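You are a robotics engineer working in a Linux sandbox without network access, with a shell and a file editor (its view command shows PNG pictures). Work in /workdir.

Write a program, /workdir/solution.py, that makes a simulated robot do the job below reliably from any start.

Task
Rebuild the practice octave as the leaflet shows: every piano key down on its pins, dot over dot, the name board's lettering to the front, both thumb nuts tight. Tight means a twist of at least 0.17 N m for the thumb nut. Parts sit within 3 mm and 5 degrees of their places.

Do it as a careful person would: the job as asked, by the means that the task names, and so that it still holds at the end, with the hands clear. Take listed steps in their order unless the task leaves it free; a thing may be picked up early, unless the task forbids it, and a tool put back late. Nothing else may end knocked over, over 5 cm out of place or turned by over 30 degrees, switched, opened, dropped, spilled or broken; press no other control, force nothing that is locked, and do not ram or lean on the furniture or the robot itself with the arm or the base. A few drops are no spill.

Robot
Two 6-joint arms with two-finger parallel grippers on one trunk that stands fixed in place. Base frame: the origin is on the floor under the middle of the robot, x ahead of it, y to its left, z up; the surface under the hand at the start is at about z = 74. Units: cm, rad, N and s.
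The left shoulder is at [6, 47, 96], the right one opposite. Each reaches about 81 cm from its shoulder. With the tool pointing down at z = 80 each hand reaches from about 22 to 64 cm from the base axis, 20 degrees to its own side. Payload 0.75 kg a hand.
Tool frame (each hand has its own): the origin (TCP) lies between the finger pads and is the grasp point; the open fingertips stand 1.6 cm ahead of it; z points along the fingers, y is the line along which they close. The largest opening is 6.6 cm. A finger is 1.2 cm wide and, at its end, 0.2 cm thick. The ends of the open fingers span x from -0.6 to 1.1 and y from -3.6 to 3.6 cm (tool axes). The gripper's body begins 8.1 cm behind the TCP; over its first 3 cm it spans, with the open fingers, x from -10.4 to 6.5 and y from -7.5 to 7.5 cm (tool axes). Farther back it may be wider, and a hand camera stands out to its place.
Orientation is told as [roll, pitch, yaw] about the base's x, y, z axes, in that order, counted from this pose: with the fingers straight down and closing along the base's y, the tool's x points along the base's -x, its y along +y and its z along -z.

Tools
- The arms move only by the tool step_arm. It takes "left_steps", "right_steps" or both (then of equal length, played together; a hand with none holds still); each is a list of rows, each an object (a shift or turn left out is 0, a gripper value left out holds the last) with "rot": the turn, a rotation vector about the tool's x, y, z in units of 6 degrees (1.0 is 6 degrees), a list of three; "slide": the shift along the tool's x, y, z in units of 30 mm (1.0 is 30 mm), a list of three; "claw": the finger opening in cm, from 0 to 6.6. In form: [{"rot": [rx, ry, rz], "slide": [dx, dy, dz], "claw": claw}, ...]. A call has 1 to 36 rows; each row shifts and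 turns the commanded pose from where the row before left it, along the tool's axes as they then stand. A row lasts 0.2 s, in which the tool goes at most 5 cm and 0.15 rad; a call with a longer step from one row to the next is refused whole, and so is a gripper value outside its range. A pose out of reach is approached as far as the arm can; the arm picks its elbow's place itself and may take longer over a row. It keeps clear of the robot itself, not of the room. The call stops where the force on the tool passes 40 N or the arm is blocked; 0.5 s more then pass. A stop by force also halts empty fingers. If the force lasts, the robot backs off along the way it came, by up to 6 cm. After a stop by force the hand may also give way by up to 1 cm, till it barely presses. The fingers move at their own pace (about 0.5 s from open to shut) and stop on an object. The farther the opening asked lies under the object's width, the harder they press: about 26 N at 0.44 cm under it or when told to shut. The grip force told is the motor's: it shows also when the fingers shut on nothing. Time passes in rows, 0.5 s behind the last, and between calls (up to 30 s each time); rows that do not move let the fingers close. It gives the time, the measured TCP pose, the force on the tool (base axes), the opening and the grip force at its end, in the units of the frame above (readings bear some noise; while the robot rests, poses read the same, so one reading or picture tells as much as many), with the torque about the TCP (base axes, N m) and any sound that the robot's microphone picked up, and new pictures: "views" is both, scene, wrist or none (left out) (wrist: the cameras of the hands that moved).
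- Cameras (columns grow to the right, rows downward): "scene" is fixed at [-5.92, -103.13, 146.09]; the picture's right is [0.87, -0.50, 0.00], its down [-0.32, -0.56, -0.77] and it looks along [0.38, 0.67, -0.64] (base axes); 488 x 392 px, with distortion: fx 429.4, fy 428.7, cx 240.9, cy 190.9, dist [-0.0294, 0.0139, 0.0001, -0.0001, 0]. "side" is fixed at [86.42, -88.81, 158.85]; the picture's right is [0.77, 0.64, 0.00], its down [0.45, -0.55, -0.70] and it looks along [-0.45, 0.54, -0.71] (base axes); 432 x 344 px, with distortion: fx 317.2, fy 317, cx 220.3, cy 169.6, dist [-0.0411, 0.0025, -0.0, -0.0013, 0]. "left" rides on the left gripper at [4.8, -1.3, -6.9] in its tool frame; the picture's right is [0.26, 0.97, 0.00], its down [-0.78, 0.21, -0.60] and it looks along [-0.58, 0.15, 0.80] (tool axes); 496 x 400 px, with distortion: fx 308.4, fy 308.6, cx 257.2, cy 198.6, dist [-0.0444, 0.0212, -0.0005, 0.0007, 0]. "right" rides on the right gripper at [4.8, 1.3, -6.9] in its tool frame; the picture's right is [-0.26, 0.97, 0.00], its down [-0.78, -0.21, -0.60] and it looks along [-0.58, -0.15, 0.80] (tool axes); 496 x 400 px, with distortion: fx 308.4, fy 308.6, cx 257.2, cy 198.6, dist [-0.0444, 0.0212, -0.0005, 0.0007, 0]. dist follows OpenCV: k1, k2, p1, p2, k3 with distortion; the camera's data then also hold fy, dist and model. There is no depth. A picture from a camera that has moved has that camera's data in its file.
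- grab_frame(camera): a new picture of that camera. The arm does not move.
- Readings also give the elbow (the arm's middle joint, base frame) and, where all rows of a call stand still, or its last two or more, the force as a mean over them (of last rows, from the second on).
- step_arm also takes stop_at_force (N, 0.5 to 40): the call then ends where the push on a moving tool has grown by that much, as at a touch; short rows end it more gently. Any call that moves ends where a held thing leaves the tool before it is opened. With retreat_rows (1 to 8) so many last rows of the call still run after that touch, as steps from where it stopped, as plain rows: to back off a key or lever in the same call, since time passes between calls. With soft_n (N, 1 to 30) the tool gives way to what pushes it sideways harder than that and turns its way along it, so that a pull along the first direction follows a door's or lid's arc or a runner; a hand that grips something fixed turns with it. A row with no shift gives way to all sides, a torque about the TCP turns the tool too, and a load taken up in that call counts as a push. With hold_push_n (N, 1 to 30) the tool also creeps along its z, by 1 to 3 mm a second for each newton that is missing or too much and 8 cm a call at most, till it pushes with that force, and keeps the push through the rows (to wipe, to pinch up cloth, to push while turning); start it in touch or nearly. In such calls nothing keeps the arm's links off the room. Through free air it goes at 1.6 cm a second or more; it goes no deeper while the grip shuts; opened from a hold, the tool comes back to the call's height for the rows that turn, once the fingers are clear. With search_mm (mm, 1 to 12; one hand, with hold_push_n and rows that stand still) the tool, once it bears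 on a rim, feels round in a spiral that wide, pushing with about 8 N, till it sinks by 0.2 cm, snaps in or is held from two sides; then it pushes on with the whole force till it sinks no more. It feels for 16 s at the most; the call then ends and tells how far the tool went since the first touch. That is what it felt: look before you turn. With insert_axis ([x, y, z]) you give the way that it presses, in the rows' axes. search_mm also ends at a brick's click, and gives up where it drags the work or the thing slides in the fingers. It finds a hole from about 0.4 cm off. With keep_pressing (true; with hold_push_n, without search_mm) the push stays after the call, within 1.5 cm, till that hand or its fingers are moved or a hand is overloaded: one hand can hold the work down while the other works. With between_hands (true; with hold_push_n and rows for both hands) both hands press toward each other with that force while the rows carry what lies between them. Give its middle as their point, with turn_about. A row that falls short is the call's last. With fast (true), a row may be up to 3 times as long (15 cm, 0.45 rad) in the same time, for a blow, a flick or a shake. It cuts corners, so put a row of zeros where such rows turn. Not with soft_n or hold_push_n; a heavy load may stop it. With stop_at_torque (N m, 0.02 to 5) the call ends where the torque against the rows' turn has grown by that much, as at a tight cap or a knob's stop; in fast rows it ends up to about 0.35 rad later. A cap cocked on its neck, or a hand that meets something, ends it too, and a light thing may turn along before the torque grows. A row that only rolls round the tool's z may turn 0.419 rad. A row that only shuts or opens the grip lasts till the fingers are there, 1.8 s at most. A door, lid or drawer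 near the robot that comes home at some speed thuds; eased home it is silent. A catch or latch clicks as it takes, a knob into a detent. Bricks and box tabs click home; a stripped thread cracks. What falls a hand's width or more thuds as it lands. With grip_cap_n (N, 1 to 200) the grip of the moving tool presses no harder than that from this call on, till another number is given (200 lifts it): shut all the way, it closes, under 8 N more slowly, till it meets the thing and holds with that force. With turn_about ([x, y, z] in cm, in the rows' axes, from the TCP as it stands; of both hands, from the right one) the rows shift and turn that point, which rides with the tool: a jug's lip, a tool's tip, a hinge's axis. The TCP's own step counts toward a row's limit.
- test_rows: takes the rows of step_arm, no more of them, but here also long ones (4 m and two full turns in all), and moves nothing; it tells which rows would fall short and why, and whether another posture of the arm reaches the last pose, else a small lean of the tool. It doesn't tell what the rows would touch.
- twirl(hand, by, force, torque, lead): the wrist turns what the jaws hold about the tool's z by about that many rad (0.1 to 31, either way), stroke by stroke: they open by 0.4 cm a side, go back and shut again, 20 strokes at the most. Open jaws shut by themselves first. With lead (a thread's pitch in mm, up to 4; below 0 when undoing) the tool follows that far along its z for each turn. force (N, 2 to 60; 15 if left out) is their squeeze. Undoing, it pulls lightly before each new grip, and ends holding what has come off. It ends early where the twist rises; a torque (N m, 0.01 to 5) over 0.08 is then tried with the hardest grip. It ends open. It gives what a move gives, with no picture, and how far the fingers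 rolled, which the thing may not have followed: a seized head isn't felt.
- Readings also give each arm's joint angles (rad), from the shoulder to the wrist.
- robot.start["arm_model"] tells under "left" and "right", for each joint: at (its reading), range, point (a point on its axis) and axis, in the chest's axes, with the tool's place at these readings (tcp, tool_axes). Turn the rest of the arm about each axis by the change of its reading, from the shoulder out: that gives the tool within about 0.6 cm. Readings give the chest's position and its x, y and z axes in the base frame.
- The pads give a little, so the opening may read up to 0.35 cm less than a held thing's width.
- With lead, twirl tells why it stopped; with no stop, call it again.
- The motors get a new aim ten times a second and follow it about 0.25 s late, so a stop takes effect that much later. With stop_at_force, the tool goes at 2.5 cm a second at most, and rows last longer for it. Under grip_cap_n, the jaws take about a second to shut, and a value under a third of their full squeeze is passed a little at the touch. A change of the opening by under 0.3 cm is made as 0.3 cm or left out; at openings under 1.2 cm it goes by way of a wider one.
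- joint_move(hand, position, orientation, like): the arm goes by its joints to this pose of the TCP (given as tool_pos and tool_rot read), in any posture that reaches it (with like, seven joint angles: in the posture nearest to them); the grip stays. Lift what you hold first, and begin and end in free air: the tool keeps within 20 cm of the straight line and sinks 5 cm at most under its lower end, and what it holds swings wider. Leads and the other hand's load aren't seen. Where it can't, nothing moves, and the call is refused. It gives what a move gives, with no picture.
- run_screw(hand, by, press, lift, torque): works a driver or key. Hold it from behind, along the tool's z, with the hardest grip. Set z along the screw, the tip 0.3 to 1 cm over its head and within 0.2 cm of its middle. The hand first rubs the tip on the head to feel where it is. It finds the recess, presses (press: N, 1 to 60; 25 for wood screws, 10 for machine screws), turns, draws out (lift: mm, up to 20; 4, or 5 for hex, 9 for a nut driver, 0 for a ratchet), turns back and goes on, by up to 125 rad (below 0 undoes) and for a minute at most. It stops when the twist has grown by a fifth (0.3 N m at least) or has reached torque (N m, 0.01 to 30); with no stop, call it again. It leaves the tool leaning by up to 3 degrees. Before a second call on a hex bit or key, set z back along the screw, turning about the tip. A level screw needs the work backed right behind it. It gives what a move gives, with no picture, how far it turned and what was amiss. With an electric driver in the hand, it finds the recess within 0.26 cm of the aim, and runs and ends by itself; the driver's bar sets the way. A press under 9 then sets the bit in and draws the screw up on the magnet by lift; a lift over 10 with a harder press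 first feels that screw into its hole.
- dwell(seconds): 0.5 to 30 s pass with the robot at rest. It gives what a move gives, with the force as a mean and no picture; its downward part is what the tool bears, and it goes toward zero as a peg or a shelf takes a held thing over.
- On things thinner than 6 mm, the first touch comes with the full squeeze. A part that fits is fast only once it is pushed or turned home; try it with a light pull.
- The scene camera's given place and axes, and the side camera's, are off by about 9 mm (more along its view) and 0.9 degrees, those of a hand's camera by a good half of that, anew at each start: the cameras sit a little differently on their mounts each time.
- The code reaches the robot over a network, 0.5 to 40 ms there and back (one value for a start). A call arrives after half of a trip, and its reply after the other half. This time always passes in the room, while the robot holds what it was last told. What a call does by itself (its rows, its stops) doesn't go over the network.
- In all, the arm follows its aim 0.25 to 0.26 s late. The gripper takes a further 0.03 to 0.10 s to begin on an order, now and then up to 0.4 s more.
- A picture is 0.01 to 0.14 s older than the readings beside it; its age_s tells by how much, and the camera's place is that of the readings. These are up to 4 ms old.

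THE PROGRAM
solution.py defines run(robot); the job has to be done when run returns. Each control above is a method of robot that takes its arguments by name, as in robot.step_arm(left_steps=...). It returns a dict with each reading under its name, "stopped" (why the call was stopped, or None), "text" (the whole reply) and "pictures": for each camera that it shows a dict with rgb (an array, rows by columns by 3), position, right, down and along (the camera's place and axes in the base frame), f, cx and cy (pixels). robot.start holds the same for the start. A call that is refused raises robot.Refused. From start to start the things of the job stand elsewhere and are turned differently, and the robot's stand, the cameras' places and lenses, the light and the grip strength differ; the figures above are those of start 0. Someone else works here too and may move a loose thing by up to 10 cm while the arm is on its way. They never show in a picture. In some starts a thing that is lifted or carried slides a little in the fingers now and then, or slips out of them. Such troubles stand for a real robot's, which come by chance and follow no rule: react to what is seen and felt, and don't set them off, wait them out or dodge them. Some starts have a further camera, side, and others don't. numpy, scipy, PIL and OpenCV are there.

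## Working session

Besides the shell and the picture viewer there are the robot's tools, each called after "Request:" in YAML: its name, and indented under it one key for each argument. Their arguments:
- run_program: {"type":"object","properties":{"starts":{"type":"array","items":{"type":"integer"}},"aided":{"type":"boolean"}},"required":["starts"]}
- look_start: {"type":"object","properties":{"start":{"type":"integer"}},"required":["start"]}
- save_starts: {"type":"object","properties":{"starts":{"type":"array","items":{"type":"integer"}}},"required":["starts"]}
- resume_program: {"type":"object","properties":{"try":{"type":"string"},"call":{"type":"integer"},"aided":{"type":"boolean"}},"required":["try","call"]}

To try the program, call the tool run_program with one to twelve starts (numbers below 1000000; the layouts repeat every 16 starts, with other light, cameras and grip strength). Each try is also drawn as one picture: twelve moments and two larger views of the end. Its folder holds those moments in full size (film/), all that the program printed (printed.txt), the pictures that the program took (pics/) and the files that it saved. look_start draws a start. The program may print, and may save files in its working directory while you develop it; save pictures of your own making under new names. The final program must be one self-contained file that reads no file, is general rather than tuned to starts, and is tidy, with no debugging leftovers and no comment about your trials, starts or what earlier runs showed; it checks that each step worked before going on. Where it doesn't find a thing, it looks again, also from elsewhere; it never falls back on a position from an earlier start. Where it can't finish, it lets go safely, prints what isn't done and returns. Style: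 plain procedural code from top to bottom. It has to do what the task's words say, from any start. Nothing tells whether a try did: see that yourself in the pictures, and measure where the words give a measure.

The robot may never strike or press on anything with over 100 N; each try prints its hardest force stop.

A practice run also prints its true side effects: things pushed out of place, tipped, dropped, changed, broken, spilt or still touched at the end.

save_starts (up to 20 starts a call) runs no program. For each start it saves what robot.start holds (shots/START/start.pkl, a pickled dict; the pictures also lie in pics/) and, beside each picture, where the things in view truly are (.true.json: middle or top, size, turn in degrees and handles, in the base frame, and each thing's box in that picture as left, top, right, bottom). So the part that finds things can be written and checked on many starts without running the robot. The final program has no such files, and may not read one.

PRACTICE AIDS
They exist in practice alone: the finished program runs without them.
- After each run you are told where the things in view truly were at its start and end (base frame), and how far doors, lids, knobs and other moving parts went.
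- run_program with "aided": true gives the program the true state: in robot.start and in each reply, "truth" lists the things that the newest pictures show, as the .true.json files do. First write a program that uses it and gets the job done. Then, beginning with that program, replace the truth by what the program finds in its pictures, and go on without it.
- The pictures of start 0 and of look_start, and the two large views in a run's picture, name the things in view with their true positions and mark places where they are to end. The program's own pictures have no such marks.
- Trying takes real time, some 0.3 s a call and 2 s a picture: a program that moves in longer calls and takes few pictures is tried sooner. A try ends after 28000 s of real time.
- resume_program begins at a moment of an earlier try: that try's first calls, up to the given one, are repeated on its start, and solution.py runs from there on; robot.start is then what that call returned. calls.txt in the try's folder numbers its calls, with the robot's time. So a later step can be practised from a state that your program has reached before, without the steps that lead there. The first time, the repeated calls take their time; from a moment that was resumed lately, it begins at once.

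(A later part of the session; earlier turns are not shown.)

```bash
cd /workdir; cat src/k_fit.py
```

```text
# ---------------------------------------------------------------- fitting the parts

LENGTHWISE = np.array([0.5, 0.03, 0.1, 0.004, 0.02, 0.006])
ON_PINS = np.array([0.1, 0.1, 0.5, 0.02, 0.04, 0.01])
ON_STUD = np.array([0.03, 0.03, 0.4, 0.01, 0.01, 1e-3])
PROBES = ((0, 0), (0, 0), (0.12, 0), (-0.12, 0), (0, 0.12), (0, -0.12), (0.25, 0), (-0.25, 0))  # along and across a part
THREAD_PITCH, THREAD_START = 0.1, 0.63
STROKE = 2.3  # rad each way
TIGHT, FIRM, AMPLE = 0.25, 0.29, 0.37  # N m as read, of which about 0.06 is the wrist's friction


def sidestep(bench, arm, part):
    """A shift that keeps the part off its neighbours till it is down by its pins; the strip's end then shows against the keys."""
    y = part.place[1, 3]
    shifts = {"cheek": (-0.8, 0.05 * y, 0), "strip": (-0.8, 3.5 * arm.sign, 0), "white": (0, -0.04 * y, 0), "wide": (0, -0.04 * y, 0)}
    return bench.frame.pose[:3, :3] @ shifts.get(part.kind, (0, 0, 0))


def call_helper(bench, arm, part):
    """Brings the free hand's camera to where it sees an end of the long part that the arm holds over its place."""
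    helper = other_arm(bench, arm)
    point = apply(bench.frame.pose, part.place[:3, 3] + (0, helper.sign * 8, part.entry + 2 * (part.kind == "strip")))
    a = viewpoint(bench, helper, point, -helper.sign * 0.5, distance=20, slant=0.7)
    if a is None:
        return None
    travel(bench, helper, a, claw=6.6)
    return helper


def realign(bench, match):
    """Where the newest shot matches the frame badly, fits it anew from a little aside, since like edges lie close together there."""
    shot = bench.shot
    tried = [(match.overall + 0.05, shot.slack, match)]
    for way in (X, -X, Y, -Y) if match.overall < 0.35 else ():
        shot.slack = np.r_[0.35 * way @ camera_pose(shot)[:3, :3], 0, 0, 0]
        match = refine([shot], bench.things, {}, MEDIUM)[bench.frame]
        tried.append((match.overall, shot.slack, match))
    score, shot.slack, match = max(tried, key=lambda item: item[0])
    if len(tried) > 1: note("REALIGN", [item[0] for item in tried], shot.slack)
    trim_by(bench, shot)
    return match


def measure(bench, arm, helper=None):
    """Measures the held part against the frame, and makes sure that neither has shifted much."""
    part, hold = arm.held, arm.hold
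    check_frame(bench, realign(bench, inspect(bench, arm)[bench.frame]))
    if helper:
        above = gap(bench.frame.pose @ part.place, part.pose)[2] > part.entry - 0.5
        others = [slid(part.grip, *way) for way in ((1, 0), (-1, 0), (2, 0), (-2, 0), (0, 0.12), (0, -0.12)) if above]
        best_grip(bench, snap(bench, helper), part, LENGTHWISE, ([part.grip], others), 0.25)
    slip = untwist(part.grip @ hold.tool)
    if norm(slip[3:]) > 0.2 or norm(slip[:3]) > 2:
        note("slip", slip)
        raise Setback(f"the {part.name} has slid in the hand")


def lower(bench, arm, seat):
    """Lowers the held part toward the pose seat while it bears on nothing; a key's head swings clear of its neighbour's."""
    part = arm.held
    pin = pose(apply(seat, (BALANCE_X - part.place[0, 3], part.tail, 0)))
    swung = pin @ flat_pose(0, 0, 0, part.swing) @ inverse(pin) @ seat
    for height in (*[part.entry - 1] * (part.entry - 1 > part.drop), part.drop, part.drop - 0.2):
        if bearing(bench, arm) < TOUCH and gap(seat, part.pose)[2] > part.drop + part.leeway / 2:
            move(bench, arm, shifted(swung, Z * height) @ inverse(part.grip), pace=0.12, free=False)
            note("down", gap(seat, part.pose), bench.reply[arm.side + "_contact_force"])
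    if part.swing:
        move(bench, arm, shifted(seat, Z * gap(seat, part.pose)[2]) @ inverse(part.grip), free=False)
        note("swung", gap(seat, part.pose), bench.reply[arm.side + "_contact_force"])


def work_in(bench, arm, seat):
    """Lowers the name board on a zigzag: one end finds its slot while the other rests on its post, and then that one."""
    part = arm.held
    for top, bottom, along in ((part.entry, 2.1, -0.4), (2.1, 0.9, 0.3), (0.9, 0.5, 0.3), (0.9, 0.5, -0.3)):
        if gap(seat, part.pose)[2] > 1.0:
            zigzag = [seat @ pose((along, 0.3 * (-1) ** n, height)) for n, height in enumerate(np.arange(top, bottom, -0.12))]
            stations = [a @ inverse(part.grip) for a in (*zigzag, seat @ pose((along / 2, 0, bottom)))]
            move(bench, arm, *stations, pace=0.05, free=False)
            note("zigzag", gap(seat, part.pose), bench.reply[arm.side + "_contact_force"])
    if gap(seat, part.pose)[2] < 1.1:
        move(bench, arm, seat @ inverse(part.grip), pace=0.1, free=False)


def over(bench, part, place, height, aside=0):
    """The tool's pose that holds the part so high above a place on the frame."""
    return shifted(bench.frame.pose @ place, Z * height + aside) @ inverse(part.grip)


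def come_down(bench, arm, place, helper):
    """Measures the held part high above its place, and brings it down to the tips of its pins, but a little aside."""
    part = arm.held
    aside = sidestep(bench, arm, part)
    measure(bench, arm, helper)
    if part.clear > part.entry + 1:
        arrive(bench, arm, drawn_in(arm, over(bench, part, place, part.clear, aside)), 0.25)
        if helper:
            measure(bench, arm, helper)
        arrive(bench, arm, drawn_in(arm, over(bench, part, place, part.entry + 0.1, aside), 0.1), 0.25, pace=0.5)
        measure(bench, arm)


def thread(bench, arm, place, aside, helper):
    """Tries to get the held part down on its place; tells whether it went, and else lifts it off again."""
    part = arm.held
    arrive(bench, arm, over(bench, part, place, part.entry, aside), 0.12, pace=0.5)
    measure(bench, arm, helper)
    hover = over(bench, part, place, part.entry, aside)
    if max(np.abs(gap(hover @ part.grip, part.pose)) * [1, 1, 0.4, 12, 12, 12]) > 0.1:
        arrive(bench, arm, hover, 0.1)
    note("hover", gap(bench.frame.pose @ place, part.pose), bearing(bench, arm))
    (work_in if part.kind == "name" else lower)(bench, arm, shifted(bench.frame.pose @ place, aside))
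    if part.kind != "strip":  # there the fingers press keys down, which would mislead the cameras
        measure(bench, arm, helper)
    error = gap(bench.frame.pose @ place, part.pose)
    note("threaded", error, bench.reply[arm.side + "_contact_force"])
    if error[2] < part.drop + part.leeway and norm(error[:2]) < 0.4 and norm(error[3:5]) < 0.04:
        return True
    move(bench, arm, shifted(arm.pose, Z * (part.entry - error[2] + part.form.high[0] * norm(error[3:5]))), pace=0.3)
    measure(bench, arm, helper)
    return False


def fit(bench, arm, place):
    """Threads the part that the arm holds onto its pins or into its slots."""
    part = arm.held
    high = drawn_in(arm, over(bench, part, place, part.clear + 0.4, sidestep(bench, arm, part)))
    travel(bench, arm, high)
    helper = call_helper(bench, arm, part) if part.kind in BARS else None
    come_down(bench, arm, place, helper)
    for probe in PROBES:
        if thread(bench, arm, place, (bench.frame.pose @ place)[:3, :2] @ probe, None if part.kind == "strip" else helper):
            return
        if part.kind == "strip":
            arrive(bench, arm, high, 0.3, pace=0.5)
            come_down(bench, arm, place, helper)
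    raise Setback(f"the {part.name} does not go in")


def withdraw(bench, arm):
    move(bench, arm, drawn_in(arm, shifted(arm.pose, Z * 6)), pace=0.5)


def nut_grip(bench, arm, nut, height, angle):
    """The tool's pose on a nut that stands so far above its seat, with the wrist's last joint at this angle."""
    a = shifted(bench.frame.pose @ nut.place, Z * height) @ holds(nut)[0].tool
    return a @ twist(np.r_[0, 0, 0, Z * (angle - joints_for(arm, a)[0, 5])])


def turn_tight(bench, arm):
    """Turns a nut that has met its seat on in small steps till the twist is ample or grows no more; gives that twist."""
    twists, reached = [0], 0
    while (reached < AMPLE and len(twists) < np.clip(np.argmax(twists) + 4, 6, 11)
           and arm.opening > arm.held.width - 0.4 and arm.joints[5] < 2.85):
        play(bench, arm, rows_to(arm, [arm.aim @ twist(np.r_[0, 0, 0, Z * 0.04])]) + [{}])
        twists.append(bench.reply[arm.side + "_moment"][2])
        reached = np.mean(sorted(twists)[-2:])
        note("tight", twists[-1], arm.opening)
    return reached


def stroke(bench, arm, nut, height):
    """Turns the nut in the hand as far as the wrist goes and lets it go; gives the twist reached on its seat, or 0.

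    A nut that may not have taken its thread yet is pressed on the stud, and let go only when it is down on it.
    """
    def off(aside, above):
        error = gap(bench.frame.pose @ nut.place, nut.pose)
        return loose and (norm(error[:2]) > aside or error[2] > THREAD_START + above)

    loose = height > THREAD_START - 0.08
    end = nut_grip(bench, arm, nut, height - (0.4 if loose else THREAD_PITCH * STROKE / np.pi), STROKE)
    ended = move(bench, arm, end, pace=0.5 if height < 0.15 else 1.25, free=False, stop_at_torque=0.12)
    note("turned", arm.joints[5], gap(bench.frame.pose @ nut.place, nut.pose)[:3], bench.reply[arm.side + "_contact_force"], bench.reply[arm.side + "_moment"])
    for deeper in (0.1, 0.3):
        if off(np.inf, 0.12):
            move(bench, arm, shifted(end, -Z * deeper), pace=0.12, free=False)
            note("pressed", gap(bench.frame.pose @ nut.place, nut.pose)[:3])
    if off(0.35, np.inf):
        inspect(bench, arm)
        note("aside", gap(bench.frame.pose @ nut.place, nut.pose)[:3])
    if off(0.45, 0.12):
        nut.base = None
        raise Setback("the thumb nut does not go down on its stud")
    reached = turn_tight(bench, arm) if height < 0.22 and not ended else 0
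    let_go(bench, arm, 1.4)
    return reached


def nut_height(bench, arm, nut, height):
    """With the open fingers round the nut, looks how far it stands above its seat."""
    for angle in (-STROKE, 0, STROKE):
        arrive(bench, arm, nut_grip(bench, arm, nut, height, angle), 0.4, pace=1.25)
        nut.pose = shifted(bench.frame.pose @ nut.place, Z * height)
        matches = look(bench, arm, {nut: ON_STUD})
        error = gap(bench.frame.pose @ nut.place, nut.pose)
        note("nut", error, matches[nut].overall, matches[nut].share, matches[nut].count, matches[bench.frame].overall, bench.shot.slack)
        check_frame(bench, matches[bench.frame])
        if matches[nut].overall > 0.24 and norm(error[:2]) < 0.25:
            return error[2]
    lose(nut)
    raise Setback("the thumb nut is not on its stud")


def tighten(bench, nut):
    """Runs a nut that is on its stud down stroke by stroke, and turns it firm, or as tight as three grips on its seat get it."""
    arm, height, twists = max(bench.arms, key=lambda arm: spare_reach(arm, nut_grip(bench, arm, nut, 0, 0))[0]), 0.5, []
    if norm(arm.pose[:3, 3] - nut.pose[:3, 3]) > 3:
        make_way(bench, arm)
        travel(bench, arm, drawn_in(arm, nut_grip(bench, arm, nut, 4, -STROKE)), claw=nut.width + 1.4)
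        check_frame(bench, look(bench, arm, {})[bench.frame])
    for _ in range(18):
        height = nut_height(bench, arm, nut, height)
        if height < -0.25:
            nut.pose, nut.base = bench.frame.pose @ nut.place @ turned_over(nut, X * np.pi), None
            raise Setback("the thumb nut sits upside down on its stud")
        arrive(bench, arm, nut_grip(bench, arm, nut, height, -STROKE), 0.1, pace=1.25)
        set_fingers(bench, arm, 0)
        arm.held, arm.hold, nut.holder, nut.grip = nut, holds(nut)[0], arm, inverse(arm.pose) @ nut.pose
        twists.append(stroke(bench, arm, nut, height))
        if max(twists) >= (FIRM if np.count_nonzero(twists) < 3 else TIGHT):
            return withdraw(bench, arm)
    raise Setback("the thumb nut does not get tight")


def ends_off(bench, part):
    """How far the part's two ends lie off their places."""
    ends = np.outer((part.form.low[0], part.form.high[0]), X)
    return apply(inverse(bench.frame.pose @ part.place) @ part.pose, ends) - ends


def check_marks(bench, shots, part):
    """Makes sure that a part in its place shows its lettering or the right dot; a key mistaken for another is taken off again."""
    if part.kind == "name" and lettered_side(shots, bench.things, part) == -1:
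        part.pose, part.base = part.pose @ flat_pose(0, 0, 0, np.pi), None
        raise Setback("the name board's lettering faces the back")
    seated = part.kind in ("white", "wide") and np.abs(ends_off(bench, part)).max() < 0.4
    name = dot_name(shots, bench.things, part) if seated else None
    note("dot", part.name, name)
    for other in loose_parts(bench):
        if other.name == name:
            part.pose, part.base, other.pose = other.pose, None, part.pose
            raise Setback(f"the {name} sits in the place of the {part.name}")


def standing(bench, part):
    """Looks at a part's place from aslant, and at either end too unless the part is plainly down.

    Gives how far its two ends stand above their places, or None where it is not there.
    """
    frame, reach, telling, offset = bench.frame, 0.6 * part.form.high[0], [], None
    for along, yaw, slant in ((-7 * (part.kind in KEYS), 0.0, 0.7), (-reach, 0.5, 0.5), (reach, -0.5, 0.4)):
        part.pose, part.base = frame.pose @ part.place, frame
        point = apply(part.pose, (along, 0, 1.5))
        arm = min(bench.arms, key=lambda arm: norm(point - arm.shoulder) + 0.4 * norm(point - arm.pose[:3, 3]))
        shots = view(bench, arm, point, yaw, distance=19, slant=slant)
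        if not shots:
            continue
        check_frame(bench, refine(shots, bench.things, {frame: lying(frame.pose, 0.3, 0.02)}, MEDIUM)[frame])
        match = refine(telling + shots, bench.things, {part: ON_PINS}, MEDIUM)[part]
        ends = ends_off(bench, part)
        note("checked", match.overall, match.share, match.count, gap(frame.pose @ part.place, part.pose), ends[:, 2], len(telling), arm.side, shots[0].slack)
        if match.overall > 0.24 and np.abs(ends[:, 1]).max() < 0.4 and ends[:, 2].min() > -0.9:
            telling, offset = telling + shots, inverse(frame.pose) @ part.pose
            if ends[:, 2].max() < 0.22:
                break
    if not telling:
        return None
    part.pose = frame.pose @ offset
    check_marks(bench, telling, part)
    return ends_off(bench, part)[:, 2]


def secure(bench, part):
    """Makes sure that a part that was put on the frame is all the way down, and a nut tight.

    A part that has been seen to a second time is judged by its middle.
    """
    if part.kind == "nut":
        tighten(bench, part)
    heights = standing(bench, part)
    if heights is None:
        lose(part)
        raise Setback(f"the {part.name} is not in its place")
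    if (heights.mean() if part.faulted else heights.max()) > 0.28:
        part.base, part.askew, part.faulted = part.base if part.kind == "nut" else None, True, True
        raise Setback(f"the {part.name} is not all the way down")
    part.pose, part.done = bench.frame.pose @ part.place, True


def bring(bench, part):
    """Takes a loose part one stage on: within reach, upright, to a relay or into its place."""
    covers = [other for other in near(bench, part, 0) if other.base and other.kind in ("name", "rail", "nut")]
    if any(other.pose[2, 3] > part.pose[2, 3] + 1 for other in covers):
        raise Setback(f"the {part.name} lies under fitted parts")
    placed = Record(**{**vars(part), "pose": bench.frame.pose @ part.place})
    if make_room(bench, [other for other in near(bench, placed, 0) if other is not part]):
        return
    plan = make_plan(bench, part)
    if (plan is None or plan.cost > 8) and make_room(bench, obstacles(bench, part, plan)):
        return
    if plan is None:
        if draw_near(bench, part) or make_room(bench, [other for reach in (1, 3, 6, 10) for other in near(bench, part, reach)]):
            return
        lose(part)
        raise Setback(f"the hands cannot get at the {part.name}")
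    note("==", part.name, plan.arm.side, plan.cost, plan.hold.pitch, plan.hold.roll, plan.relay is not None)
    try:
        take(bench, plan.arm, part, plan.hold)
    except Setback:
        plan.hold.cost += 0.4  # so that another hold is tried next
        if part.askew and part.pose is not None:
            lose(part)
        raise
    if plan.relay is not None:
        return set_down(bench, plan.arm, plan)
    if plan.place is None:
        return set_upright(bench, part)
    fit(bench, plan.arm, plan.place)
    part.base = bench.frame
    if part.kind == "nut":
        stroke(bench, plan.arm, part, THREAD_START)
    else:
        let_go(bench, plan.arm, 0.4)
        withdraw(bench, plan.arm)


# ---------------------------------------------------------------- the job

def advance(bench, part):
    """Does what is next to be done with a part; tells whether it is finished."""
    part.sought = False
    seek_all(bench)
    if part.pose is None:
        raise Setback(f"the {part.name} is not in sight")
    if part.base is None:
        bring(bench, part)
    if part.base:
        secure(bench, part)
    return part.done


def move_frame(bench, choose_shift):
    """Shifts the frame if that is called for; tells whether it stands well."""
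    seek_all(bench)
    shift = choose_shift(bench)
    if shift.any():
        clear_way(bench, shift)
        shift_frame(bench, shift)
    return not shift.any()


def free_hands(bench):
    """Lifts the hands off the work, finds the frame again if it is in doubt and lays down what is held."""
    for arm in bench.arms:
        if arm.held and arm.held.base:
            let_go(bench, arm, 1.4)
        if arm.pose[2, 3] < 88:
            withdraw(bench, arm)
    if bench.doubt is not None:
        seek_frame(bench)
    for arm in bench.arms:
        if arm.held:
            set_down(bench, arm)
    bench.upset = False


def persist(bench, tries, step, *arguments):
    """Repeats a step till it tells that it is finished, and frees the hands after each setback."""
    for _ in range(tries):
        checkpoint(bench)
        try:
            if bench.upset:
                free_hands(bench)
            if step(bench, *arguments):
                return True
        except (Setback, ValueError, cv2.error) as setback:  # the latter two where a picture cannot be worked out
            note("SETBACK", setback)
            print(f"Setback: {setback}.")
            bench.upset = True
    return False


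def review(bench):
    """Looks the whole octave over with both hands; what does not look right counts as not done."""
    frame, shots = bench.frame, []
    for arm, (x, yaw) in itertools.product(bench.arms, ((3, 0.0), (15, -0.7))):
        shots += view(bench, arm, apply(frame.pose, (x, 5 * arm.sign, 4)), yaw * arm.sign, distance=22, slant=0.6)
    check_frame(bench, refine(shots, bench.things, {frame: lying(frame.pose, 0.3, 0.02)}, MEDIUM)[frame])
    for part in bench.parts:
        match = refine(shots, bench.things, {part: ON_PINS}, MEDIUM[1:], slack=None)[part]
        note("review", part.name, match.overall, match.count, ends_off(bench, part).ravel())
        part.done = not absent(match) and ends_off(bench, part)[:, 1:].max() < 0.3
        part.pose = frame.pose @ part.place
    return True


def assemble(bench):
    """Fits the parts that are not done, in the leaflet's order; stops at the first that will not go."""
    return all(part.done or persist(bench, 12, advance, part) for part in bench.parts)


def park(bench):
    for arm in bench.arms:
        make_way(bench, arm)
    return True


def put_down(bench):
    """Lowers what a hand still holds till it rests on whatever is under it, and lets it go."""
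    for arm in bench.arms:
        if arm.held:
            drop = apply(arm.held.pose, part_points(arm.held))[:, 2].min() - TABLE
            move(bench, arm, shifted(arm.pose, -Z * drop), pace=0.15, free=False, stop_at_force=10)
            let_go(bench, arm, 1.2)
            withdraw(bench, arm)
    return True


def run(robot):
    bench = set_up(robot)
    if persist(bench, 3, survey):
        persist(bench, 2, complete_survey)
        persist(bench, 4, move_frame, shift_to_work)
        if assemble(bench) and persist(bench, 2, review):
            assemble(bench)
        if not persist(bench, 4, move_frame, shift_back):
            print("Not done: putting the frame back where it stood.")
    if not persist(bench, 3, park):
        bench.upset = False
        persist(bench, 1, put_down)
    left = [part.name for part in bench.parts if not part.done]
    print(f"Not done: {', '.join(left)}." if left else "The octave is rebuilt and both thumb nuts are tight.")
```

```bash
cd /workdir; cat src/i_start.py; cat src/h_room.py
```

```text
# ---------------------------------------------------------------- getting to know the bench

FIRST_VIEWS = {  # x, y, z, yaw and pitch of the tool
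    "right": ((28, -60, 100, 0.26, 0.25), (48, -60, 99, 0.26, 0.15), (50, -42, 99, 0.26, 0.1), (28, -42, 100, 0.26, 0.25),
              (26, -26, 100, 0.26, 0.25), (46, -24, 98, 0.26, 0.05), (27, -9, 100, 0.26, 0.25)),
    "left": ((28, 46, 100, -0.26, 0.25), (50, 44, 99, -0.26, 0.15), (49, 30, 99, -0.26, 0.15), (28, 32, 100, -0.26, 0.25),
             (28, 19, 100, -0.26, 0.25), (47, 17, 98, -0.26, 0.05), (45, 4, 98, -0.45, 0.05), (27, 5, 100, -0.26, 0.25)),
}


def set_up(robot):
    bench = Record(robot=robot, arms=[make_arm(robot.start, side) for side in ("right", "left")], parts=make_parts(),
                   frame=make_part("frame", "fixed", frame_solids()), platform=make_platform(),
                   backdrop=np.full((len(MAP_XS), len(MAP_YS)), 99.0), doubt=None, least_match=0.15, upset=False)
    bench.things = [bench.frame, bench.platform, *bench.parts]
    read_arms(bench, robot.start)
    return bench


def sweep(bench, arm):
    """Shots of the arm's half of the table, each time from a little elsewhere."""
    make_way(bench, arm)
    shots, aside = [], (0, 5, -5)[arm.sweeps % 3]
    arm.sweeps += 1
    for x, y, z, yaw, pitch in FIRST_VIEWS[arm.side]:
        travel(bench, arm, drawn_in(arm, hand_pose((x, y + aside, z), yaw - aside / 20, pitch)), claw=6.6)
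        shots.append(snap(bench, arm))
    return shots


def calibrate(bench):
    """Looks over the table with both hands, finds the frame and learns the errors of the joints and cameras."""
    shots, seen = [], []
    for arm in bench.arms:
        own = sweep(bench, arm)
        arm.mount = twist(np.median([mount_in(shot) for shot in own], axis=0))
        arm.table_hue = commonest_hue(own)
        if bench.frame.pose is None:
            find_frame(bench, arm, own[-3:])
        middle, close = apply(bench.frame.pose, (12, 0, BOARD)), []
        for turned, slant in ((0, 0.5), (-1.0, 0.3), (1.2, 0.2)):
            close += view(bench, arm, middle, heading(arm, middle) + turned, distance=24 + 3 * arm.sweeps, slant=slant)
        seen.append(find_frame(bench, arm, close + own[-1:]))
        shots += own + close
    join_arms(bench, seen)
    refine(shots, [bench.frame, bench.platform], {bench.frame: lying(bench.frame.pose, 10, 0.3)}, MEDIUM, bench.arms)
    return shots


def loose_parts(bench):
    return [part for part in bench.parts if part.pose is not None and part.base is None and part.holder is None]


def freedom(part, shift, angle):
    """The spread of a loose part's pose: one that rests on a level top can only slide and turn."""
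    return np.repeat([shift, angle], 3) * [1, 0.3, 0.3, 1, 0.5, 0.5] if part.askew else lying(part.pose, shift, angle)


def survey(bench):
    """Finds the frame and the parts."""
    shots = calibrate(bench)
    map_table(bench, shots)
    for _ in range(2):  # what has been found no longer misleads the search for the rest
        locate(bench, shots)
    spreads = {thing: lying(thing.pose, 1, 0.1) for thing in [bench.frame, *loose_parts(bench)]}
    matches = refine(shots, bench.things, spreads, FINE, bench.arms)
    for part in sorted(loose_parts(bench), key=lambda part: matches[part].overall):
        if taken(bench, part, part.pose):
            lose(part)
    map_table(bench, shots)
    bench.home = bench.frame.pose
    return True


def complete_survey(bench):
    """Seeks what the first look round missed; of parts that are alike, the leftmost is then meant for the leftmost place."""
    seek_all(bench)
    for kind in ("black", "cheek", "nut"):
        alike = [part for part in loose_parts(bench) if part.kind == kind]
        for part, a in zip(alike, sorted((part.pose for part in alike), key=lambda a: -a[1, 3])):
            part.pose = a
    return True


def place_frame(bench, a):
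    bench.frame.pose = a
    for part in bench.parts:
        if part.base:
            part.pose = a @ part.place


def check_frame(bench, match):
    if match.count > 200 and match.overall < bench.least_match:
        bench.doubt = match.overall
        raise Setback("the frame does not look as it should")


def seek_frame(bench):
    """Finds the frame anew, with what is on it, near where it was."""
    frame, before = bench.frame, bench.frame.pose
    middle = apply(before, (12, 0, BOARD))
    solids = frame.solids + [Record(points=apply(part.place, item.points), paint=item.paint, traced=False)
                             for part in bench.parts if part.base for item in part.solids]
    pattern, area = stencil(shape(solids), pose(Z * TABLE)), patch_round(before, 15)
    arms = sorted((arm for arm in bench.arms if not arm.held), key=lambda arm: norm(middle - arm.shoulder))
    for arm, distance in itertools.product(arms, (28, 38)):
        shots = [shot for turned in (0, -0.8, 0.8) for shot in view(bench, arm, middle, heading(arm, middle) + turned, distance=distance)]
        tried = []
        for score, a in [(0, before), *search(shots, [pattern], area, yaw_of(before) + np.arange(-0.6, 0.61, 0.04), 1)[0]]:
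            place_frame(bench, a)
            match = refine([Record(**vars(shot)) for shot in shots], bench.things, {frame: lying(a, 1, 0.05)}, WIDE)[frame]
            tried.append((min(match.overall, 1.3 * match.share), frame.pose))
        score, a = max(tried, key=lambda item: item[0])
        note("frame sought", [s for s, a in tried], gap(before, a))
        place_frame(bench, a if score > 0.25 else before)
        if score > 0.25:
            unmoved = bench.doubt and norm(gap(before, a) * [1, 1, 1, 20, 20, 20]) < 0.4
            bench.least_match, bench.doubt = 0.7 * bench.doubt if unmoved else 0.15, None
            return take_stock(bench, shots)
    raise Setback("the frame is not in sight")


def views_round(bench, a, length):
    """Shots of the place where a thing of this half length was in the pose a, and of what lies round it."""
    shots, middle = [], np.r_[a[:2, 3], 2 + (SHELF if over_shelf(a) else TABLE)]
    arm = nearest_arm(bench, middle)
    for ahead, aside in ((0, 0), (-1, 0), (0, 1), (1, 0), (0, -1)):
        shift = turn(Z * yaw_of(a)) @ (ahead * max(length, 7), aside * 8, 0)
        yaw = np.arctan2(shift[1], shift[0]) if ahead else heading(arm, middle)
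        shots += view(bench, arm, middle + shift, yaw, distance=25, slant=0.45)
    return shots


def absent(match):
    return match.count > 70 and match.overall < 0.14


def take_stock(bench, shots):
    """Fits the shots to what is known, and forgets the loose parts that are no longer where they were."""
    spreads = {part: freedom(part, 0.3, 0.02) for part in loose_parts(bench)}
    matches = refine(shots, bench.things, {bench.frame: lying(bench.frame.pose, 0.1, 0.005), **spreads}, MEDIUM)
    for part in spreads:
        if absent(matches[part]):
            note("absent", part.name, matches[part].overall, matches[part].share, matches[part].count)
            lose(part)


def seek(bench, part):
    """Looks for a part round where it was last seen, then over the whole table, and then round what looked like it there."""
    before, finds = part.last_seen, []
    for close, enough in ((True, SURE), (False, np.inf), (True, LIKELY)):
        if close and part.last_seen is None:
            continue
        area = patch_round(part.last_seen, 18) if close else patch(*WORKTOP)
        shots = views_round(bench, part.last_seen, part.form.high[0]) if close else sum((sweep(bench, arm) for arm in bench.arms), [])
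        take_stock(bench, shots)
        score, a = best_pose(bench, shots, part, area)
        note("sought", part.name, close, score, a is not None and untwist(a))
        finds += [Record(score=score, shots=shots, pose=a)] * close
        for find in sorted(finds, key=lambda find: -find.score):
            if find.score > enough and part.pose is None:
                adopt(bench, find.shots, part, find.pose)
        if part.pose is not None:
            break
        part.last_seen = a if score > 0.6 * LIKELY else part.last_seen
    part.sought = True
    part.unmoved = before is not None and part.pose is not None and np.abs(apply(part.pose - before, part_points(part))).max() < 0.5


def seek_all(bench):
    """Seeks the parts that have gone missing, since the hands could run into them."""
    for part in bench.parts:
        if part.pose is None and not part.sought:
            seek(bench, part)


# ---------------------------------------------------------------- room for the hands

LEAFLET_LEAN = 0.25


def lattice(first, second, counts):
    """Points that fill the solid between two rectangles, each given as (xs, ys, z)."""
    u, v, w = (share.ravel() for share in np.meshgrid(*(np.linspace(0, 1, count) for count in counts)))
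    ends = [np.c_[xs[0] + u * (xs[1] - xs[0]), ys[0] + v * (ys[1] - ys[0]), np.full(len(u), z)] for xs, ys, z in (first, second)]
    return ends[0] + w[:, None] * (ends[1] - ends[0])


def block(xs, ys, zs, counts):
    return lattice((xs, ys, zs[0]), (xs, ys, zs[1]), counts)


FINGER_POINTS = np.vstack([lattice(((-0.2, 0.8), (0, 0.16), 1.63), ((-1.35, 1.43), (0.32, 1.6), -1.55), (5, 2, 8)),
                           lattice(((-1.5, 1.5), (0.36, 1.8), -2.0), ((-2.5, 2.1), (0.6, 3.0), -4.4), (5, 3, 4)),
                           block((-3.2, 3.25), (0.55, 3.1), (-5.2, -7.5), (5, 2, 2))])
BODY_POINTS = np.vstack([block((-2.5, 2.5), (-7.5, 7.5), (-8, -11), (3, 9, 2)), block((-10.4, -4), (-2.2, 2.2), (-8, -12), (4, 3, 2)),
                         block((3, 6.5), (-2.6, 2.6), (-6, -9), (3, 3, 2)), block((-3, 3), (-3, 3), (-13, -22), (2, 2, 4))])
HAND_BALLS = np.array([(0, 0, -0.5, 2.5), (0, 3.5, -5, 3.5), (0, -3.5, -5, 3.5), (0, 5, -9.5, 3.2), (0, -5, -9.5, 3.2),
                       (-7.5, 0, -10, 3.6), (4, 0, -7.5, 3.2), (0, 0, -11, 4.5), (0, 0, -16, 4.5)])


def hand_points(opening):
    finger = FINGER_POINTS + Y * opening / 2
    return np.vstack([finger, finger * [1, -1, 1], BODY_POINTS])


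def clearance(bench, points, ignored=()):
    """About how far the points are from the nearest thing; below zero inside one."""
    least = 3.0
    for thing in bench.things:
        if thing.pose is not None and thing not in ignored:
            own = apply(inverse(thing.pose), points)
            own = own[((own > thing.form.low - least) & (own < thing.form.high + least)).all(1)]
            if len(own):
                corners = thing.form.corners
                close = ((corners.max(1) > own.min(0) - least) & (corners.min(1) < own.max(0) + least)).all(1)
                planes = thing.form.planes[close]
                least = (planes[..., :3] @ own.T + planes[..., 3:]).max(1).min(initial=least)
    upright = points - LEAFLET_LEAN * (points[:, 2:] - TABLE) * X
    return min(least, bench.backdrop[cells_at(upright)].min() - 0.5)


def map_table(bench, shots):
    """Notes which map cells are table, and how far each is from the large things behind the parts, such as the leaflet."""
    table = make_maps(shots, [(TABLE, "table")], bench.things)[0] > 0.45
    large = cv2.morphologyEx((~table & (MAP_XS > 57)[:, None]).astype(np.uint8), cv2.MORPH_OPEN, np.ones((35, 35)))
    bench.backdrop = cv2.distanceTransform(1 - large, cv2.DIST_L2, 5) * CELL
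    bench.worktop = cv2.morphologyEx(table.astype(np.uint8), cv2.MORPH_CLOSE, np.ones((15, 15)))
    bench.worktop |= inland(bench) & (1 - large)


def arm_balls(arm, a):
    """Middles and radii of balls that together hold the arm when its tool has the pose a."""
    q = joints_for(arm, a)[0]
    elbow = arm.shoulder + UPPER_ARM * turn(Z * q[0]) @ turn(Y * (q[1] + ELBOW_LEAN)) @ Z
    forearm = np.linspace(elbow, apply(a, -Z * HAND), 7)
    return np.vstack([apply(a, HAND_BALLS[:, :3]), forearm]), np.r_[HAND_BALLS[:, 3], [4.5] * 7]


def arm_gap(bench, arm, a):
    """How near the arm comes to the other one when its tool has the pose a."""
    other = other_arm(bench, arm)
    fixed, radii = arm_balls(other, other.pose)
    return (np.linalg.norm(arm_balls(arm, a)[0][:, None] - fixed, axis=2) - radii - radii[:, None]).min()


def room_at(bench, arm, poses, opening):
    """The room that the hand and what it holds have in each of these poses."""
    points = hand_points(opening)
    if arm.held:
        points = np.vstack([points, apply(arm.held.grip, part_points(arm.held))])
    return np.array([min(arm_gap(bench, arm, a) - 1.5, clearance(bench, apply(a, points), [arm.held])) for a in poses])


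def drawn_in(arm, a, spare=0.4):
    """The pose, moved toward the shoulder as far as the reach requires."""
    wrist = wrists(arm, a[None])[0]
    level = np.sqrt(max((REACH - spare) ** 2 - wrist[2] ** 2, 1))
    return shifted(a, -wrist * [1, 1, 0] * max(1 - level / norm(wrist[:2]), 0))


def ways_to(arm, target):
    """Lists of stations from where the hand is to the target, the low and short ones first."""
    hub = arm.shoulder + [28, -arm.sign * 18, 0]
    for aside in (0 * X, 3 * X, -3 * X, 3 * Y, -3 * Y):
        start = drawn_in(arm, shifted(arm.pose, aside), 0.1)
        for height, by_hub in ((0, False), (84, False), (87, False), (90, False), (94, False), (92, True), (100, True)):
            ends = [drawn_in(arm, shifted(a, Z * max(height - a[2, 3], 0))) for a in (start, target)]
            middle = route(arm, ends)
            middle = pose((*hub[:2], height), middle[len(middle) // 2][:3, :3])
            stations = ((start, aside.any()), (ends[0], height > start[2, 3]), (middle, by_hub), (ends[1], height > target[2, 3]))
            yield [a for a, needed in stations if needed] + [target]


def travel(bench, arm, target, claw=None):
    """Takes the hand to a pose above the work, on the lowest way that leaves it room, and a load more room."""
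    arm.trim = np.eye(4)
    read_arms(bench, bench.reply)
    ends, best = np.array([arm.pose, target]), (-np.inf, -np.inf, None)
    opening = arm.opening if claw is None else max(claw, arm.opening)
    at_ends = room_at(bench, arm, ends, opening)
    for number, stations in enumerate(ways_to(arm, target)):
        if best[1] >= 0 or (number == 7 and best[0] >= 0):
            break
        path = route(arm, [arm.pose, *stations], 0.5)
        if spare_reach(arm, path, 0.13).min() > -0.6:
            room, away = room_at(bench, arm, path, opening), np.linalg.norm(path[:, None, :2, 3] - ends[:, :2, 3], axis=2)
            wanted = np.minimum((at_ends - 0.1 * np.abs(at_ends) - 0.1 + 0.25 * away).min(1), 2.5 if arm.held else 1.2)
            lack = min((room - np.minimum(wanted, 0.3)).min(), 0)
            best = max(best, (lack, (room - wanted).min(), stations), key=lambda item: item[:2])
    if best[0] < 0:
        raise Setback("there is no free way for the hand")
    if not move(bench, arm, *best[2], claw=claw):
        raise Setback("the hand met something on its way")


def make_way(bench, arm):
    """Parks the other arm at its own side."""
    other = other_arm(bench, arm)
    rest = hand_pose((30, other.sign * 52, 99), -other.sign * 0.2)
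    if norm(other.pose[:3, 3] - rest[:3, 3]) > 12:
        travel(bench, other, rest)


def snap(bench, arm):
    play(bench, arm, [{}], views="wrist")
    return take_shot(bench, arm)


def trim_by(bench, shot):
    """Corrects the arm's pose by what was learnt from its newest shot."""
    shot.arm.trim = camera_pose(shot) @ inverse(camera_pose(shot) @ inverse(twist(shot.slack)))
    read_arms(bench, bench.reply)
    bench.shot = shot


def look(bench, arm, spreads, slack=CAMERA_SPREAD):
    """Takes a picture and fits the camera and the things named in spreads to it."""
    shot = snap(bench, arm)
    matches = refine([shot], bench.things, spreads, MEDIUM, slack=slack)
    trim_by(bench, shot)
    return matches


def behind_shelf(point, eye):
    """Whether the shelf's edge hides a point before it, or nearly, from an eye above the shelf."""
    return eye[0] < SHELF_EDGE < point[0] and np.interp(SHELF_EDGE, (eye[0], point[0]), (eye[2], point[2] - 2)) < SHELF


def viewpoint(bench, arm, point, yaw, distance=22.0, slant=0.35):
    """A tool pose within reach from which the camera sees the point: as near as may be to this heading and slant."""
    sight = arm.mount[:3, :3] @ np.array([0, -0.17, 1]) / np.hypot(0.17, 1)
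    choices = []
    for turned, tilt, farther in itertools.product((0, 0.4, -0.4, 0.8, -0.8, 1.3, -1.3), (0, 0.2, 0.4, 0.6), (0, 5, 10, 16)):
        a = hand_pose((0, 0, 0), yaw + turned, 0.45 - slant - tilt)
        a[:3, 3] = point - a[:3, :3] @ (arm.mount[:3, 3] + sight * (distance + farther))
        choices.append((abs(turned) + 2 * tilt + farther / 12 + 1.5 * behind_shelf(point, apply(a, arm.mount[:3, 3])), a))
    for cost, a in sorted(choices, key=lambda choice: choice[0]):
        if spare_reach(arm, a)[0] > 0.5 and a[2, 3] > 82 and room_at(bench, arm, [a], 6.6)[0] > 2:
            return a
    return None


def view(bench, arm, point, yaw, **wishes):
    """A list with one shot of the point, or with none where it cannot be seen."""
    a = viewpoint(bench, arm, point, yaw, **wishes)
    if a is None:
        return []
    make_way(bench, arm)
    travel(bench, arm, a, claw=None if arm.held else 6.6)
    return [snap(bench, arm)]


def heading(arm, point):
    return np.arctan2(point[1] - arm.shoulder[1], point[0] - arm.shoulder[0])


def nearest_arm(bench, point):
    return min(bench.arms, key=lambda arm: norm(point - arm.shoulder))
```

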